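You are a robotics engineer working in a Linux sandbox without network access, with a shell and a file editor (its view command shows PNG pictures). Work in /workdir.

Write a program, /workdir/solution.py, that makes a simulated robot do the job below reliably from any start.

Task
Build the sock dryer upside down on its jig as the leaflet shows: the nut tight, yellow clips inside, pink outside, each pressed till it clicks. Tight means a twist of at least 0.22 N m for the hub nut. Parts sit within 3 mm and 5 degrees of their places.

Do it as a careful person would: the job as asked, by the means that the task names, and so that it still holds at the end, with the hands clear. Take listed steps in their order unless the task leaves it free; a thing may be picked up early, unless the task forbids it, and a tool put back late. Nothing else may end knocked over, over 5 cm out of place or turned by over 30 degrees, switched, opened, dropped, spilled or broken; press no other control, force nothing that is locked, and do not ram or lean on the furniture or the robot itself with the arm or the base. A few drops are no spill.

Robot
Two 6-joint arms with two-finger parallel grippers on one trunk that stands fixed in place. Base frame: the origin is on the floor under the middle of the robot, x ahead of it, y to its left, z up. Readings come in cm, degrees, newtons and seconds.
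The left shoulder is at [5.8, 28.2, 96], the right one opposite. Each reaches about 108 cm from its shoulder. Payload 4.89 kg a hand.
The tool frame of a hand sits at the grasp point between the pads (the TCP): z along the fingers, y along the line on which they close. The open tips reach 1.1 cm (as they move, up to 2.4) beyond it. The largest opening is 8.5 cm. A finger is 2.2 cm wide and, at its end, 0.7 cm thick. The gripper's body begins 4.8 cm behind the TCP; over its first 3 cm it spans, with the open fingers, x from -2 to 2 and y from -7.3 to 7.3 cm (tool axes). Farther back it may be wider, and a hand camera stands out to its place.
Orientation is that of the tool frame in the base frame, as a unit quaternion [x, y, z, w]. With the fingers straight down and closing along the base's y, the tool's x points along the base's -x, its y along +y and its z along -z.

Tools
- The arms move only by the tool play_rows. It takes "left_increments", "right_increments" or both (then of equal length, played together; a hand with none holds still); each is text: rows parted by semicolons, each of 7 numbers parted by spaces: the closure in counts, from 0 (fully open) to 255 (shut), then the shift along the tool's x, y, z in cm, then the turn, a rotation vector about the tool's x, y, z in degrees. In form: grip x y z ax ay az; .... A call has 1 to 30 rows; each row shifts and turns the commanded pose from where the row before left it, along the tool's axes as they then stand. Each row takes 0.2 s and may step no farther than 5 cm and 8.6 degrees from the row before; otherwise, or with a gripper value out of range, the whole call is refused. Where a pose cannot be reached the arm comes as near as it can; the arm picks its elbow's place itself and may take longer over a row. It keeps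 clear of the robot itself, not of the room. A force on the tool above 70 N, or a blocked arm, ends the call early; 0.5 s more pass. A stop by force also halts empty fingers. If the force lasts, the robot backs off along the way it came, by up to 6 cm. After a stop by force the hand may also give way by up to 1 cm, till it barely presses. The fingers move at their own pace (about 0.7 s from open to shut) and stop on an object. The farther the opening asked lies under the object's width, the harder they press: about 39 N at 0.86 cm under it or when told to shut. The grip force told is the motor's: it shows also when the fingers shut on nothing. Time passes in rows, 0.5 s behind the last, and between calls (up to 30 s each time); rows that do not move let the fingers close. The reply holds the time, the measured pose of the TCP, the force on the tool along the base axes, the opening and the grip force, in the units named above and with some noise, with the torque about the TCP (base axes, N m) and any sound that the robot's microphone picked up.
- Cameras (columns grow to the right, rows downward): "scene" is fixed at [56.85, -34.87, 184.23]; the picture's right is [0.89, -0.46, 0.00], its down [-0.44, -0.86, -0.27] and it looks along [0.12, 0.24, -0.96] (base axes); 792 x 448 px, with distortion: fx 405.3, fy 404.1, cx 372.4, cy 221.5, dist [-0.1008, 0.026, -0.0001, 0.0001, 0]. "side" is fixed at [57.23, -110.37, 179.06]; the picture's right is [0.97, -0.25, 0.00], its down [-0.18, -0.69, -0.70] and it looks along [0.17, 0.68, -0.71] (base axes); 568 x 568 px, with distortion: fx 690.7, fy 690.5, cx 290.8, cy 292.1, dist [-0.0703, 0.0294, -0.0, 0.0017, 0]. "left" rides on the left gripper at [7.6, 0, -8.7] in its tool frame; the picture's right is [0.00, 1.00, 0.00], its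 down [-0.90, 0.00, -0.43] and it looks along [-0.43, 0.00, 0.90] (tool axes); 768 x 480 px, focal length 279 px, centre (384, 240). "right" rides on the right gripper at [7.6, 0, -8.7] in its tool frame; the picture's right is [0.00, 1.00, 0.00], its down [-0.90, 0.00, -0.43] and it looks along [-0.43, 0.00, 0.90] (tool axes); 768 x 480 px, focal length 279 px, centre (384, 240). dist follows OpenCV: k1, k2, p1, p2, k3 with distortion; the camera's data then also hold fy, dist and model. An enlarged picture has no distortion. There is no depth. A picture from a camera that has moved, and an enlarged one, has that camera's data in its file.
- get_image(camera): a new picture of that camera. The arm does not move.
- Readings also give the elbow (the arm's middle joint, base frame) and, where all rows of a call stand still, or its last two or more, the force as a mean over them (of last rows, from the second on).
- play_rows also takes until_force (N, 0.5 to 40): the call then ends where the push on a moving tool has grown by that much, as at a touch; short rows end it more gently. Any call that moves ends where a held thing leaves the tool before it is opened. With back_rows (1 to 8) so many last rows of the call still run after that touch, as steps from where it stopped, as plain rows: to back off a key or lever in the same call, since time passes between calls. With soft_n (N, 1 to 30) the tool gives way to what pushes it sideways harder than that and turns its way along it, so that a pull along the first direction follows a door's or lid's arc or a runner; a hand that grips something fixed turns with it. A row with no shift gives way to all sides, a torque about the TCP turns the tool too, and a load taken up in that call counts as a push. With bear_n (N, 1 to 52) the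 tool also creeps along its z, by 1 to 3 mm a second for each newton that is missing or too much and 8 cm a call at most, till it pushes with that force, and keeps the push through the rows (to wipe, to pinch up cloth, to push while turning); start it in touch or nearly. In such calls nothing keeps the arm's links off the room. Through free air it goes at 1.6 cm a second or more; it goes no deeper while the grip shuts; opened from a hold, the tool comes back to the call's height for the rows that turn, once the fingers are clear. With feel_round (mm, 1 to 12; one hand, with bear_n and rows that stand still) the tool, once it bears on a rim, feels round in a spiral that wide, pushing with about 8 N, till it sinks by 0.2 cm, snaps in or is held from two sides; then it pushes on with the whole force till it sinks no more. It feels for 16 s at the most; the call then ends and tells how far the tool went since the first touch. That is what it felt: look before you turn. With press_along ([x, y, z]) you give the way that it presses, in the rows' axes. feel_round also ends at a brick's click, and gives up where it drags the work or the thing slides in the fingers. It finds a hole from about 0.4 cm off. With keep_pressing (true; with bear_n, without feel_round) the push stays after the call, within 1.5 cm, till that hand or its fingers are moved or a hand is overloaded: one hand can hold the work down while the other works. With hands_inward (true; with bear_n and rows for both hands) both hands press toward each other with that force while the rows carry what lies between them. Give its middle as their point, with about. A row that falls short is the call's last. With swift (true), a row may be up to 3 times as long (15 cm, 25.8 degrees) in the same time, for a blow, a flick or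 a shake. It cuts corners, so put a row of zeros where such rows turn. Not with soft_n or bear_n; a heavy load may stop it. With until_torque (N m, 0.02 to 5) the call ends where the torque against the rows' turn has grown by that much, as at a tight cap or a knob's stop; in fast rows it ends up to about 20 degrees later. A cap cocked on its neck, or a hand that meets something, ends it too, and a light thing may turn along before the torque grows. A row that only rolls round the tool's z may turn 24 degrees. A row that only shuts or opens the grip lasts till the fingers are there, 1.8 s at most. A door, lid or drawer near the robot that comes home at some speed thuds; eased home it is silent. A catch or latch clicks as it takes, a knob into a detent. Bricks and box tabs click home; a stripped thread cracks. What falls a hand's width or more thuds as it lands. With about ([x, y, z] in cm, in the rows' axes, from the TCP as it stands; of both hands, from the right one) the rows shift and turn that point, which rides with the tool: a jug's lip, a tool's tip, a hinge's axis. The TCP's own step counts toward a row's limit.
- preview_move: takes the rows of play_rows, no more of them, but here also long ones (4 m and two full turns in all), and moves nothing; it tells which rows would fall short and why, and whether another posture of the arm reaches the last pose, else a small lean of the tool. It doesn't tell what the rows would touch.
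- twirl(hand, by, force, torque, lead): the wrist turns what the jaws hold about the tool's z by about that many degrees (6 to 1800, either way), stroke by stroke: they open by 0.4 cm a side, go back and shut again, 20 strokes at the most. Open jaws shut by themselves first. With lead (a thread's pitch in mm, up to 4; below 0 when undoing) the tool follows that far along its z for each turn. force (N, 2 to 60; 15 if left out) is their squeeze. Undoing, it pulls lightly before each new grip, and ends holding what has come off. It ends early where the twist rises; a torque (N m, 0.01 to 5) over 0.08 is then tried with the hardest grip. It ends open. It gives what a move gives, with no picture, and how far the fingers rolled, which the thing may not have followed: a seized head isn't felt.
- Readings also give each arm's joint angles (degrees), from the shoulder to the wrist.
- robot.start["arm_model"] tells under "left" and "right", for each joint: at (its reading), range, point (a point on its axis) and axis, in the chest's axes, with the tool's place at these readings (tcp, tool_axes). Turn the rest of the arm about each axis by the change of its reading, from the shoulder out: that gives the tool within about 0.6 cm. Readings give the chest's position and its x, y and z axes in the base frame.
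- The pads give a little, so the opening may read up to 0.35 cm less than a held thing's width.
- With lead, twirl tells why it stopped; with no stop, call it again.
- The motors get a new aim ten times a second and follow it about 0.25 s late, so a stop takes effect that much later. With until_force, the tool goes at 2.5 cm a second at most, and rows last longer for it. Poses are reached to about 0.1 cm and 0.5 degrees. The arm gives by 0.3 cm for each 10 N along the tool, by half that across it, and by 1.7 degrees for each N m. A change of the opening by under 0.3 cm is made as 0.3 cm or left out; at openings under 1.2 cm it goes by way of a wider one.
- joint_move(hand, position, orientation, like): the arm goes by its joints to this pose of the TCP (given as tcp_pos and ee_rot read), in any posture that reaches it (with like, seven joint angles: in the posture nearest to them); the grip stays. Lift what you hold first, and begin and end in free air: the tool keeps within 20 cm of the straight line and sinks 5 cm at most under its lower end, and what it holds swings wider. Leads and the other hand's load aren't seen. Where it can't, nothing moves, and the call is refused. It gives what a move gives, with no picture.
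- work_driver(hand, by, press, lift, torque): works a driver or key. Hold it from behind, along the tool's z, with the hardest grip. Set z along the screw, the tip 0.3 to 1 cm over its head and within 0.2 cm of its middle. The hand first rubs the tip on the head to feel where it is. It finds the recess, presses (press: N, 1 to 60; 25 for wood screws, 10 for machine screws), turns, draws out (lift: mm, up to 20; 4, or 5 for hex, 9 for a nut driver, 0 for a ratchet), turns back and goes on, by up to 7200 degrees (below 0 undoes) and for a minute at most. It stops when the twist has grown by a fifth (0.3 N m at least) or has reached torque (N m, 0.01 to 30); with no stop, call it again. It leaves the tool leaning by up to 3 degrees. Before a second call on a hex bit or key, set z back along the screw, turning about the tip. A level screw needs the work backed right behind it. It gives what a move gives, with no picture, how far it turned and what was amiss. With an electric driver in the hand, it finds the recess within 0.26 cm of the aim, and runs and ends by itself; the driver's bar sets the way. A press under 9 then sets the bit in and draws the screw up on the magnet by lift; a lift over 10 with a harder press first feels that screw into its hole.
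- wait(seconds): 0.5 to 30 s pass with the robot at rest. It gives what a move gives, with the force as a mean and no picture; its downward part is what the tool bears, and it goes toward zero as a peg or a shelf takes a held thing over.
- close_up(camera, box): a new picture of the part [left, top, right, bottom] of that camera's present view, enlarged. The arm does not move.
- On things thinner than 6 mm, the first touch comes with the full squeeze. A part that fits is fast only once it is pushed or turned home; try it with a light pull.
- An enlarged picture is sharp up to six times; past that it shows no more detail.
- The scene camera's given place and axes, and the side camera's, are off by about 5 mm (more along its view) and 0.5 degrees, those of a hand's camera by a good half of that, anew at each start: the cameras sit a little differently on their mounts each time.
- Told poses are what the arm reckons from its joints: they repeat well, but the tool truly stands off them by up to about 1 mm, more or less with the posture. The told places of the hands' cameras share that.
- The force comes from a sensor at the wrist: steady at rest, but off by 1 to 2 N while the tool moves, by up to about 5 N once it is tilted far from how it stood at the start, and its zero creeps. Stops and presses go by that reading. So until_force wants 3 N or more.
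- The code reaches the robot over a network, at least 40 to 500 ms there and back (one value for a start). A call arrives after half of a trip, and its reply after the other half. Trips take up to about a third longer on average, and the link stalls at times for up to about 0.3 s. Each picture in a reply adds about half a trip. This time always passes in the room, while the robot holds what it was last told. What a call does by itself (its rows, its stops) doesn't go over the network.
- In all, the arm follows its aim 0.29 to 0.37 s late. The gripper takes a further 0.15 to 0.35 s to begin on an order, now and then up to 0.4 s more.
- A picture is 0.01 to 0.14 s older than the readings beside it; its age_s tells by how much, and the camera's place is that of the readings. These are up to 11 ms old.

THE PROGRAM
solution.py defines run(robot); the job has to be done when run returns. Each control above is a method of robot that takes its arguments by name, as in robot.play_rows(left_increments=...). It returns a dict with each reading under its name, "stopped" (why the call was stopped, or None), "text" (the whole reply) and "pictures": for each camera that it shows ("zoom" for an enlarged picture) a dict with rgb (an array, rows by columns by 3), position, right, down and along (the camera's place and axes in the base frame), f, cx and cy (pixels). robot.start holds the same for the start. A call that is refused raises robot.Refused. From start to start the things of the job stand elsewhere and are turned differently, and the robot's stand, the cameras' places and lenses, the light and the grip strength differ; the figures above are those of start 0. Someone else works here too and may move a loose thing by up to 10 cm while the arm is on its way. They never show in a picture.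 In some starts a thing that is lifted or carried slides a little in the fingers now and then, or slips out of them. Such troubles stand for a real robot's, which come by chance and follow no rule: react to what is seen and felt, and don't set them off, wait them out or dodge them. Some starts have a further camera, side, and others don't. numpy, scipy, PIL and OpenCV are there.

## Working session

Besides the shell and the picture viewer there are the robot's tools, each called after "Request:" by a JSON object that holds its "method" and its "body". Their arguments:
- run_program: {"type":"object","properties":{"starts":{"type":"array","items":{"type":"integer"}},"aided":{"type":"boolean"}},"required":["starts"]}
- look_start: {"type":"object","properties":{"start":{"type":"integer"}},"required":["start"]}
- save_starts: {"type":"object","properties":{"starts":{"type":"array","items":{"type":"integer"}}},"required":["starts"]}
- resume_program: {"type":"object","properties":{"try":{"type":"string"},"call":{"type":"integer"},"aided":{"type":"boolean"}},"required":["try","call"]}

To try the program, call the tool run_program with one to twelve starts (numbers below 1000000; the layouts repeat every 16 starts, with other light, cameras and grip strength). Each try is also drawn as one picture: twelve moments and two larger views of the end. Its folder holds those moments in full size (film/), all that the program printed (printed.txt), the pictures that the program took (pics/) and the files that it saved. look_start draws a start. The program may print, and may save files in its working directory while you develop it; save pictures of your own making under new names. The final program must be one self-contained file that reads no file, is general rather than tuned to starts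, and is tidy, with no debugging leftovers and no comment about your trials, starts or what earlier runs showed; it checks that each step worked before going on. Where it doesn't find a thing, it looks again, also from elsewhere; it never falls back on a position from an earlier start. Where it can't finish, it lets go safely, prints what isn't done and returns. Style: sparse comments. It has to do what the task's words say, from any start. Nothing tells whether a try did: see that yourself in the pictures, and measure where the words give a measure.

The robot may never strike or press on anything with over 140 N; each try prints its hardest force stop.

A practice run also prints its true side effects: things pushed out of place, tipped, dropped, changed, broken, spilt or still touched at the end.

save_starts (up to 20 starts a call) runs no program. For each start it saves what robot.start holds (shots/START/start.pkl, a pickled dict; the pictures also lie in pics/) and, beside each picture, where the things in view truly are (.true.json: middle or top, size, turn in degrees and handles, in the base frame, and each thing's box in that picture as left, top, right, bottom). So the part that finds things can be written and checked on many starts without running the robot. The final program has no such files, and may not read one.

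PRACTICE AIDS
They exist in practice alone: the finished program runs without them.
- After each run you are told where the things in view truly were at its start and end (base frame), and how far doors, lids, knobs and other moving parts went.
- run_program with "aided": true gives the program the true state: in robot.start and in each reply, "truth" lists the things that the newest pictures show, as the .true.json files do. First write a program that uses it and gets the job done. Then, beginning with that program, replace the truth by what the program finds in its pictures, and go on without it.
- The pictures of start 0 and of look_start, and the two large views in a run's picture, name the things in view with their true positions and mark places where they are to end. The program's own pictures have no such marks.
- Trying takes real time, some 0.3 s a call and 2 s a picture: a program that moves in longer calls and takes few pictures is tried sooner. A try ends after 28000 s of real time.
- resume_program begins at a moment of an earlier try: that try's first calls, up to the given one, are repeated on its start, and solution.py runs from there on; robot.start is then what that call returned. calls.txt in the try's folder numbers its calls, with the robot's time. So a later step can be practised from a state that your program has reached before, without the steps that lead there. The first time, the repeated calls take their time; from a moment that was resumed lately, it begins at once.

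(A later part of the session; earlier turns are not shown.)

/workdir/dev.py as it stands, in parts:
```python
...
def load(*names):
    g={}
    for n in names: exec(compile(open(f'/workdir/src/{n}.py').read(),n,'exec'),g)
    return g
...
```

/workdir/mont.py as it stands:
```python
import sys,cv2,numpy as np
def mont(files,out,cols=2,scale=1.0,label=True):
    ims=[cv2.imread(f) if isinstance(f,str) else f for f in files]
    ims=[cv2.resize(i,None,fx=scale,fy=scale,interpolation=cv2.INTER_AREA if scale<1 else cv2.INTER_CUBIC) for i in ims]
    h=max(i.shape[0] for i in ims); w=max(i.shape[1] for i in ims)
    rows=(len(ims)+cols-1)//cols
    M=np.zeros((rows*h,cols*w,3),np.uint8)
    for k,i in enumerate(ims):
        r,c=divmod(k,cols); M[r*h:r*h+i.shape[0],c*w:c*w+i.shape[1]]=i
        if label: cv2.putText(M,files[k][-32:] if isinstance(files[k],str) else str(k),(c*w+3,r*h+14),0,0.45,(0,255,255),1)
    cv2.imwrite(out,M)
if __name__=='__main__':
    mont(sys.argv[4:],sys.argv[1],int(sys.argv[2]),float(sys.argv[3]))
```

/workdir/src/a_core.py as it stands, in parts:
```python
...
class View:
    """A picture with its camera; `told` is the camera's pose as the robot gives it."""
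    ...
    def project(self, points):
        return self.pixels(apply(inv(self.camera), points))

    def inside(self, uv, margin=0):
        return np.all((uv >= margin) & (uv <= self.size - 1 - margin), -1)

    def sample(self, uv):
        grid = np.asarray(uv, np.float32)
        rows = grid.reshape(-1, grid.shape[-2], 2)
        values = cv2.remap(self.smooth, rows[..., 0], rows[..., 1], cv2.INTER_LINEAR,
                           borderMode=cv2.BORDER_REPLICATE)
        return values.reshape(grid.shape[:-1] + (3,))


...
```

View /workdir/start0/pics/000_scene.png

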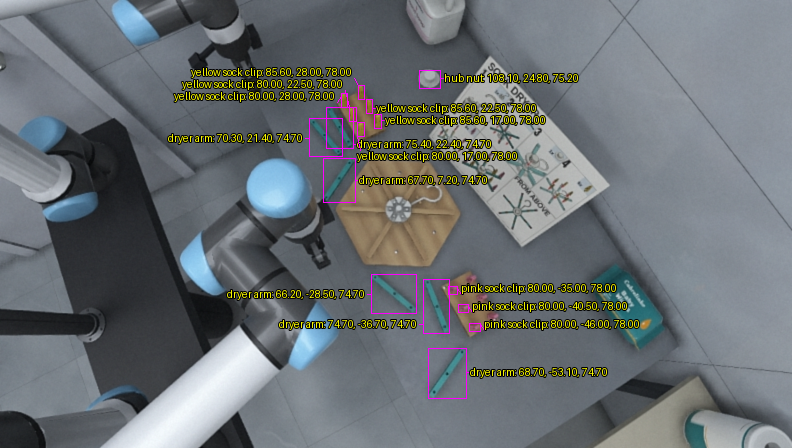

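View /workdir/start0/pics/000_side.png

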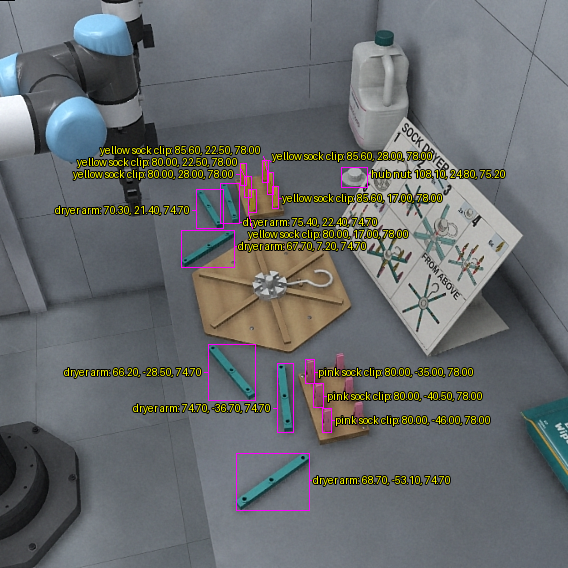

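```bash
cd /workdir; python3 - <<'E'
import pickle,json,numpy as np
for s in range(16):
    st=pickle.load(open(f'shots/{s}/start.pkl','rb'))
    p=st['pictures']['scene']
    print(s,list(st['pictures']),p['rgb'].shape,np.round(p['position'],0),round(p['f']),np.round(st['left_tcp_pos']),np.round(st['right_tcp_pos']))
    t=json.load(open(f'shots/{s}/pics/000_scene.true.json'))['things']
    print('    ',' '.join('%s(%.0f,%.0f,%.0f)'%('N' if 'nut' in x['name'] else '',*x['centre'][:2],x['yaw']) for x in t if 'clip' not in x['name']))
print(st.keys())
print(st['text'][:1500])
E
```

```text
0 ['scene', 'right', 'left', 'side'] (448, 792, 3) [ 57. -35. 184.] 405 [ 58.  28. 106.] [ 54. -13. 108.]
     (75,22,-89) (66,-28,-68) (68,7,31) (69,-53,-155) (70,21,101) (75,-37,-98) N(108,25,168)
1 ['scene', 'right', 'left', 'side'] (448, 792, 3) [ 33.  31. 218.] 583 [54. 40. 99.] [ 55.  -9. 102.]
     (71,20,38) (74,-23,-44) (101,44,94) (101,-11,-111) (102,34,-180) (89,-44,171) N(99,22,127)
2 ['scene', 'right', 'left', 'side'] (448, 792, 3) [ 56.   0. 188.] 436 [ 56.  31. 109.] [ 57. -23. 105.]
     (66,10,-27) (64,-37,-61) (65,3,-3) (67,-57,-65) (76,30,-90) (84,-59,-177) N(96,-31,-97)
3 ['scene', 'right', 'left', 'side'] (448, 792, 3) [ 61.   4. 187.] 477 [ 55.  36. 102.] [ 58. -15. 109.]
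     (73,21,-128) (106,-39,-27) (64,0,-92) (74,-44,160) (102,28,80) (73,-28,107) N(101,14,108)
4 ['scene', 'right', 'left', 'side'] (448, 792, 3) [ 56.  -1. 187.] 572 [ 53.  40. 109.] [ 57. -16. 108.]
     (70,23,69) (64,-25,-71) (94,43,-8) (84,-18,-159) (73,40,74) (68,-42,95) N(107,34,-164)
5 ['scene', 'right', 'left', 'side'] (448, 792, 3) [ 58. -31. 185.] 396 [56. 32. 99.] [ 64. -24. 101.]
     (72,8,54) (111,-32,-1) (77,24,-59) (69,-27,-95) (75,38,-49) (75,-53,175) N(97,10,-98)
6 ['scene', 'right', 'left', 'side'] (448, 792, 3) [ 57.  14. 184.] 499 [ 51.  40. 108.] [ 55.  -9. 106.]
     (102,32,69) (64,-32,-109) (65,33,66) (73,-26,80) (72,31,80) (60,-2,95) N(95,18,-129)
7 ['scene', 'right', 'left', 'side'] (448, 792, 3) [ 51. -12. 180.] 505 [ 53.  28. 109.] [ 54. -15. 107.]
     (66,31,76) (74,-27,80) (60,33,-90) (92,-24,-100) (66,17,-150) (66,-28,-69) N(82,47,-93)
8 ['scene', 'right', 'left', 'side'] (448, 792, 3) [ 58. -14. 198.] 469 [ 55.  33. 109.] [ 43. -56. 109.]
     (67,27,100) (71,-33,-95) (70,14,-155) (66,-19,103) (76,38,110) (100,-27,-114) N(109,22,23)
9 ['scene', 'right', 'left', 'side'] (448, 792, 3) [ 65. -39. 185.] 487 [ 63.  36. 109.] [ 72. -29. 100.]
     (86,7,165) (72,-45,13) (107,17,17) (80,-33,5) (79,27,-92) (103,-49,69) N(96,-30,-97)
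10 ['scene', 'right', 'left', 'side'] (448, 792, 3) [ 52. -32. 189.] 583 [ 54.  31. 100.] [ 69. -29.  99.]
     (67,13,83) (72,-39,96) (71,21,88) (71,-25,-18) (100,11,3) (103,-54,0) N(78,22,-87)
11 ['scene', 'right', 'left', 'side'] (448, 792, 3) [ 52.  25. 180.] 438 [65. 37. 99.] [ 64. -14. 105.]
     (64,26,-108) (74,-25,9) (72,12,-155) (67,-36,-175) (60,4,89) (70,-51,-26) N(72,27,171)
12 ['scene', 'right', 'left', 'side'] (448, 792, 3) [ 50.  27. 183.] 389 [ 68.  41. 105.] [ 56.  -5. 109.]
     (68,25,151) (68,-22,-164) (97,31,76) (96,-28,66) (68,42,88) (97,-8,83) N(96,12,-172)
13 ['scene', 'right', 'left', 'side'] (448, 792, 3) [ 53. -12. 191.] 583 [ 52.  35. 109.] [ 63. -19. 102.]
     (68,17,173) (73,-52,-118) (91,10,-19) (59,-5,98) (70,28,72) (98,-31,24) N(86,42,159)
14 ['scene', 'right', 'left', 'side'] (448, 792, 3) [ 47.  -8. 195.] 517 [ 53.  30. 103.] [ 54. -14. 108.]
     (61,13,75) (93,-38,-65) (73,19,-76) (67,-37,1) (99,36,42) (67,-58,-72) N(96,16,1)
15 ['scene', 'right', 'left', 'side'] (448, 792, 3) [ 58. -12. 187.] 543 [ 59.  27. 105.] [ 62. -18. 107.]
     (70,9,-131) (70,-30,-71) (74,35,13) (101,-27,89) (77,24,-85) (72,-47,21) N(84,46,-4)
dict_keys(['stopped', 'text', 't', 'left_tcp_pos', 'left_ee_rot', 'left_wrist_force', 'left_ft_torque', 'left_gripper_width', 'left_grasp_force', 'left_joint angles', 'left_elbow', 'right_tcp_pos', 'right_ee_rot', 'right_wrist_force', 'right_ft_torque', 'right_gripper_width', 'right_grasp_force', 'right_joint angles', 'right_elbow', 'chest position', 'chest axes', 'pictures', 'arm_model'])
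t: 0.0
left_tcp_pos: [58.52, 27.42, 105.23]
left_ee_rot: [0.0, 1.0, 0.0, 0.0]
left_wrist_force: [0.0, 0.0, 0.0]
left_ft_torque: [0.0, 0.0, 0.0]
left_gripper_width: 8.52
left_grasp_force: 0.1
left_joint angles: [1.3, 6.3, 0.0, 96.7, 103.0, 90.0, 1.3]
left_elbow: [10.6, 41.2, 138.21]
right_tcp_pos: [61.68, -18.23, 107.22]
right_ee_rot: [0.0, 1.0, 0.0, 0.0]
right_wrist_force: [0.0, 0.0, 0.0]
right_ft_torque: [0.0, 0.0, 0.0]
right_gripper_width: 8.52
right_grasp_force: 0.1
right_joint angles: [10.4, 14.0, 0.0, 84.5, 98.5, 90.0, 10.3]
right_elbow: [16.0, -39.49, 137.18]
chest position: [-0.01, -0.0, 96.0]
chest axes: [[1.0, 0.0, 0.0], [0.0, 1.0, 0.0], [0.0, 0.0, 1.0]]
```

Request:
{"method": "save_starts", "body": {"starts": [16,17,18,19,20,21,22,23,24,25,26,27,28,29,30,31,32,33,34,35]}}

```text
shots/16: start.pkl, pics/000_scene.true.json, pics/000_right.true.json, pics/000_left.true.json, pics/000_side.true.json
shots/17: start.pkl, pics/000_scene.true.json, pics/000_right.true.json, pics/000_left.true.json, pics/000_side.true.json
shots/18: start.pkl, pics/000_scene.true.json, pics/000_right.true.json, pics/000_left.true.json, pics/000_side.true.json
shots/19: start.pkl, pics/000_scene.true.json, pics/000_right.true.json, pics/000_left.true.json, pics/000_side.true.json
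shots/20: start.pkl, pics/000_scene.true.json, pics/000_right.true.json, pics/000_left.true.json, pics/000_side.true.json
shots/21: start.pkl, pics/000_scene.true.json, pics/000_right.true.json, pics/000_left.true.json, pics/000_side.true.json
shots/22: start.pkl, pics/000_scene.true.json, pics/000_right.true.json, pics/000_left.true.json, pics/000_side.true.json
shots/23: start.pkl, pics/000_scene.true.json, pics/000_right.true.json, pics/000_left.true.json, pics/000_side.true.json
shots/24: start.pkl, pics/000_scene.true.json, pics/000_right.true.json, pics/000_left.true.json, pics/000_side.true.json
shots/25: start.pkl, pics/000_scene.true.json, pics/000_right.true.json, pics/000_left.true.json, pics/000_side.true.json
shots/26: start.pkl, pics/000_scene.true.json, pics/000_right.true.json, pics/000_left.true.json, pics/000_side.true.json
shots/27: start.pkl, pics/000_scene.true.json, pics/000_right.true.json, pics/000_left.true.json, pics/000_side.true.json
shots/28: start.pkl, pics/000_scene.true.json, pics/000_right.true.json, pics/000_left.true.json, pics/000_side.true.json
shots/29: start.pkl, pics/000_scene.true.json, pics/000_right.true.json, pics/000_left.true.json, pics/000_side.true.json
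shots/30: start.pkl, pics/000_scene.true.json, pics/000_right.true.json, pics/000_left.true.json, pics/000_side.true.json
shots/31: start.pkl, pics/000_scene.true.json, pics/000_right.true.json, pics/000_left.true.json, pics/000_side.true.json
shots/32: start.pkl, pics/000_scene.true.json, pics/000_right.true.json, pics/000_left.true.json, pics/000_side.true.json
shots/33: start.pkl, pics/000_scene.true.json, pics/000_right.true.json, pics/000_left.true.json, pics/000_side.true.json
shots/34: start.pkl, pics/000_scene.true.json, pics/000_right.true.json, pics/000_left.true.json, pics/000_side.true.json
shots/35: start.pkl, pics/000_scene.true.json, pics/000_right.true.json, pics/000_left.true.json, pics/000_side.true.json
```

```bash
cd /workdir; python3 - <<'E'
import pickle,json,numpy as np
for s in (0,16,32,1,17,33,2,18,34,9,25):
    st=pickle.load(open(f'shots/{s}/start.pkl','rb'))
    p=st['pictures']['scene']
    print(s,list(st['pictures']),np.round(p['position'],0),round(p['f']),np.round(st['left_tcp_pos']),np.round(st['right_tcp_pos']),st['chest position'])
    t=json.load(open(f'shots/{s}/pics/000_scene.true.json'))['things']
    print('    ',' '.join('%s(%.1f,%.1f,%.0f)'%('N' if 'nut' in x['name'] else '',*x['centre'][:2],x['yaw']) for x in t if 'clip' not in x['name']))
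E
cat > td.py <<'E'
from dev import *
G=load('a_core','b_parts');globals().update(G)
from mont import mont
ims=[]
for s in map(int,sys.argv[1:]):
    st=pickle.load(open(f'shots/{s}/start.pkl','rb'))
    v=View(st['pictures']['scene'])
    xs=np.arange(135,48,-.35);ys=np.arange(75,-80,-.35)
    P=np.stack([*np.meshgrid(xs,ys,indexing='ij'),np.full((len(xs),len(ys)),75.)],-1)
    uv=v.project(P);im=(v.sample(uv)*v.inside(uv)[...,None]).astype('u1')[...,::-1].copy()
    cv2.putText(im,str(s),(5,20),0,.7,(0,255,255),2);ims.append(im)
mont(ims,'v/a.png',4,1,label=False)
E
python3 td.py 16 17 18 19 20 21 22 23 24 25 26 27 28 29 30 31
```

```text
0 ['scene', 'right', 'left', 'side'] [ 57. -35. 184.] 405 [ 58.  28. 106.] [ 54. -13. 108.] [-0.01, -0.01, 95.99]
     (75.4,22.4,-89) (66.2,-28.5,-68) (67.7,7.2,31) (68.7,-53.1,-155) (70.3,21.4,101) (74.7,-36.7,-98) N(108.1,24.8,168)
16 ['scene', 'right', 'left', 'side'] [ 53.   0. 184.] 452 [66. 32. 99.] [ 54. -15. 109.] [0.01, -0.0, 96.0]
     (75.4,22.4,-89) (66.2,-28.5,-68) (67.7,7.2,31) (68.7,-53.1,-155) (70.3,21.4,101) (74.7,-36.7,-98) N(108.1,24.8,168)
32 ['scene', 'right', 'left', 'side'] [ 52. -22. 186.] 537 [ 65.  43. 106.] [ 65. -20. 104.] [-0.01, -0.0, 96.01]
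     (75.4,22.4,-89) (66.2,-28.5,-68) (67.7,7.2,31) (68.7,-53.1,-155) (70.3,21.4,101) (74.7,-36.7,-98) N(108.1,24.8,168)
1 ['scene', 'right', 'left', 'side'] [ 33.  31. 218.] 583 [54. 40. 99.] [ 55.  -9. 102.] [-0.01, 0.01, 95.98]
     (70.6,19.6,38) (73.7,-22.8,-44) (101.2,44.1,94) (100.8,-11.3,-111) (101.9,33.9,-180) (89.0,-43.5,171) N(99.0,22.1,127)
17 ['scene', 'right', 'left', 'side'] [ 62.   7. 192.] 504 [ 53.  36. 102.] [ 60.  -8. 106.] [0.03, -0.01, 96.02]
     (70.6,19.6,38) (73.7,-22.8,-44) (101.2,44.1,94) (100.8,-11.3,-111) (101.9,33.9,-180) (89.0,-43.5,171) N(99.0,22.1,127)
33 ['scene', 'right', 'left', 'side'] [ 52.  10. 199.] 563 [ 58.  32. 109.] [ 43. -55. 111.] [0.02, -0.01, 96.0]
     (70.6,19.6,38) (73.7,-22.8,-44) (101.2,44.1,94) (100.8,-11.3,-111) (101.9,33.9,-180) (89.0,-43.5,171) N(99.0,22.1,127)
2 ['scene', 'right', 'left', 'side'] [ 56.   0. 188.] 436 [ 56.  31. 109.] [ 57. -23. 105.] [0.01, 0.01, 96.0]
     (65.5,10.4,-27) (63.8,-36.7,-61) (65.2,3.1,-3) (67.0,-57.1,-65) (76.0,30.4,-90) (84.3,-58.8,-177) N(96.3,-30.9,-97)
18 ['scene', 'right', 'left', 'side'] [ 59.   9. 187.] 442 [ 59.  27. 104.] [ 53. -18. 103.] [-0.02, 0.0, 95.98]
     (65.5,10.4,-27) (63.8,-36.7,-61) (65.2,3.1,-3) (67.0,-57.1,-65) (76.0,30.4,-90) (84.3,-58.8,-177) N(96.3,-30.9,-97)
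34 ['scene', 'right', 'left', 'side'] [ 54.  -2. 191.] 466 [ 52.  30. 109.] [ 42. -60.  99.] [0.01, -0.0, 96.01]
     (65.5,10.4,-27) (63.8,-36.7,-61) (65.2,3.1,-3) (67.0,-57.1,-65) (76.0,30.4,-90) (84.3,-58.8,-177) N(96.3,-30.9,-97)
9 ['scene', 'right', 'left', 'side'] [ 65. -39. 185.] 487 [ 63.  36. 109.] [ 72. -29. 100.] [0.01, -0.01, 96.01]
     (85.7,6.7,165) (72.0,-44.8,13) (107.2,17.1,17) (80.4,-33.2,5) (79.1,26.8,-92) (103.2,-49.0,69) N(95.8,-29.9,-97)
25 ['scene', 'right', 'left', 'side'] [104. -16. 188.] 470 [ 67.  27. 102.] [ 63. -25. 108.] [-0.01, -0.01, 96.0]
     (85.7,6.6,165) (72.0,-44.8,13) (107.2,17.1,17) (80.4,-33.2,5) (79.1,26.8,-92) (103.1,-49.1,69) N(95.8,-30.0,-97)
```

View /workdir/v/a.png

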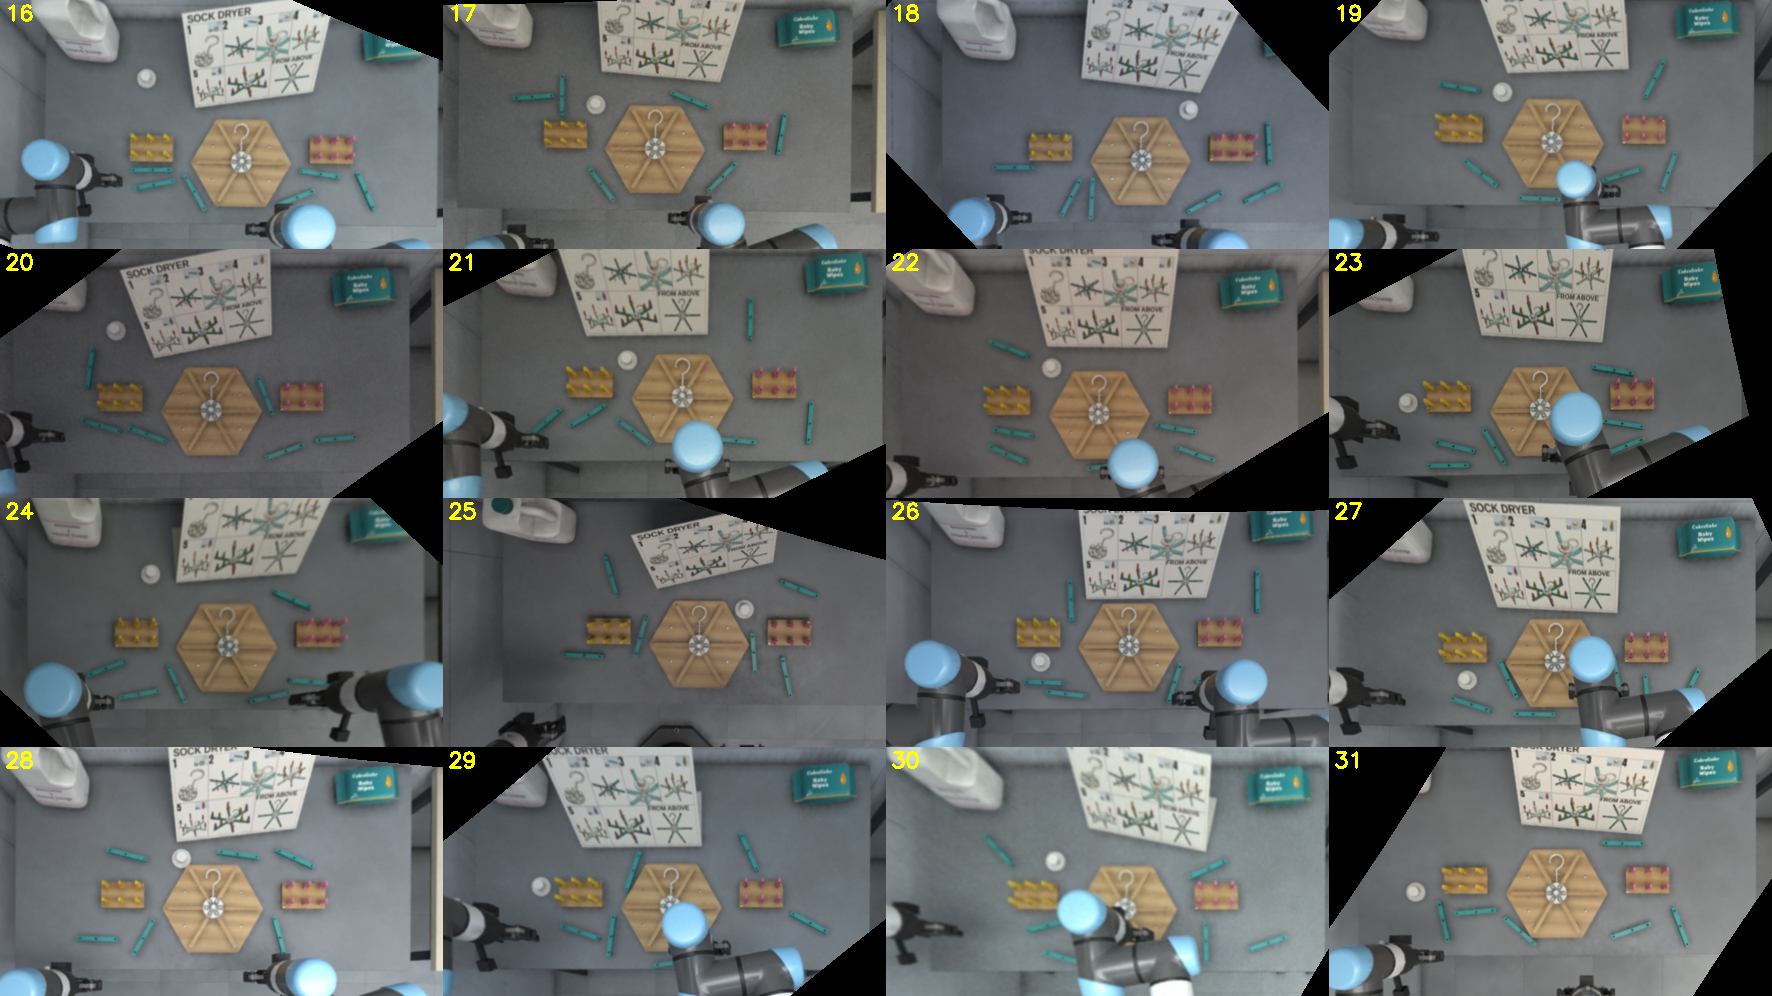

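```bash
cd /workdir; ls runs/002_start0/pics runs/004_start0/pics | head -100; python3 mont.py v/a.png 5 0.45 runs/004_start0/pics/0[0-9][0-9]_zoom.png runs/002_start0/pics/*zoom.png
```

```text
runs/002_start0/pics:
000_left.json
000_left.png
000_right.json
000_right.png
000_scene.json
000_scene.png
000_side.json
000_side.png
001_zoom.json
001_zoom.png
002_zoom.json
002_zoom.png
003_zoom.json
003_zoom.png
004_zoom.json
004_zoom.png
005_zoom.json
005_zoom.png
006_zoom.json
006_zoom.png
007_zoom.json
007_zoom.png

runs/004_start0/pics:
000_left.json
000_left.png
000_right.json
000_right.png
000_scene.json
000_scene.png
000_side.json
000_side.png
002_right.json
002_right.png
003_zoom.json
003_zoom.png
005_right.json
005_right.png
006_zoom.json
006_zoom.png
009_right.json
009_right.png
010_zoom.json
010_zoom.png
013_right.json
013_right.png
014_zoom.json
014_zoom.png
017_right.json
017_right.png
018_zoom.json
018_zoom.png
022_left.json
022_left.png
023_zoom.json
023_zoom.png
024_zoom.json
024_zoom.png
025_zoom.json
025_zoom.png
027_left.json
027_left.png
028_zoom.json
028_zoom.png
029_zoom.json
029_zoom.png
033_left.json
033_left.png
034_zoom.json
034_zoom.png
038_left.json
038_left.png
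039_zoom.json
039_zoom.png
```

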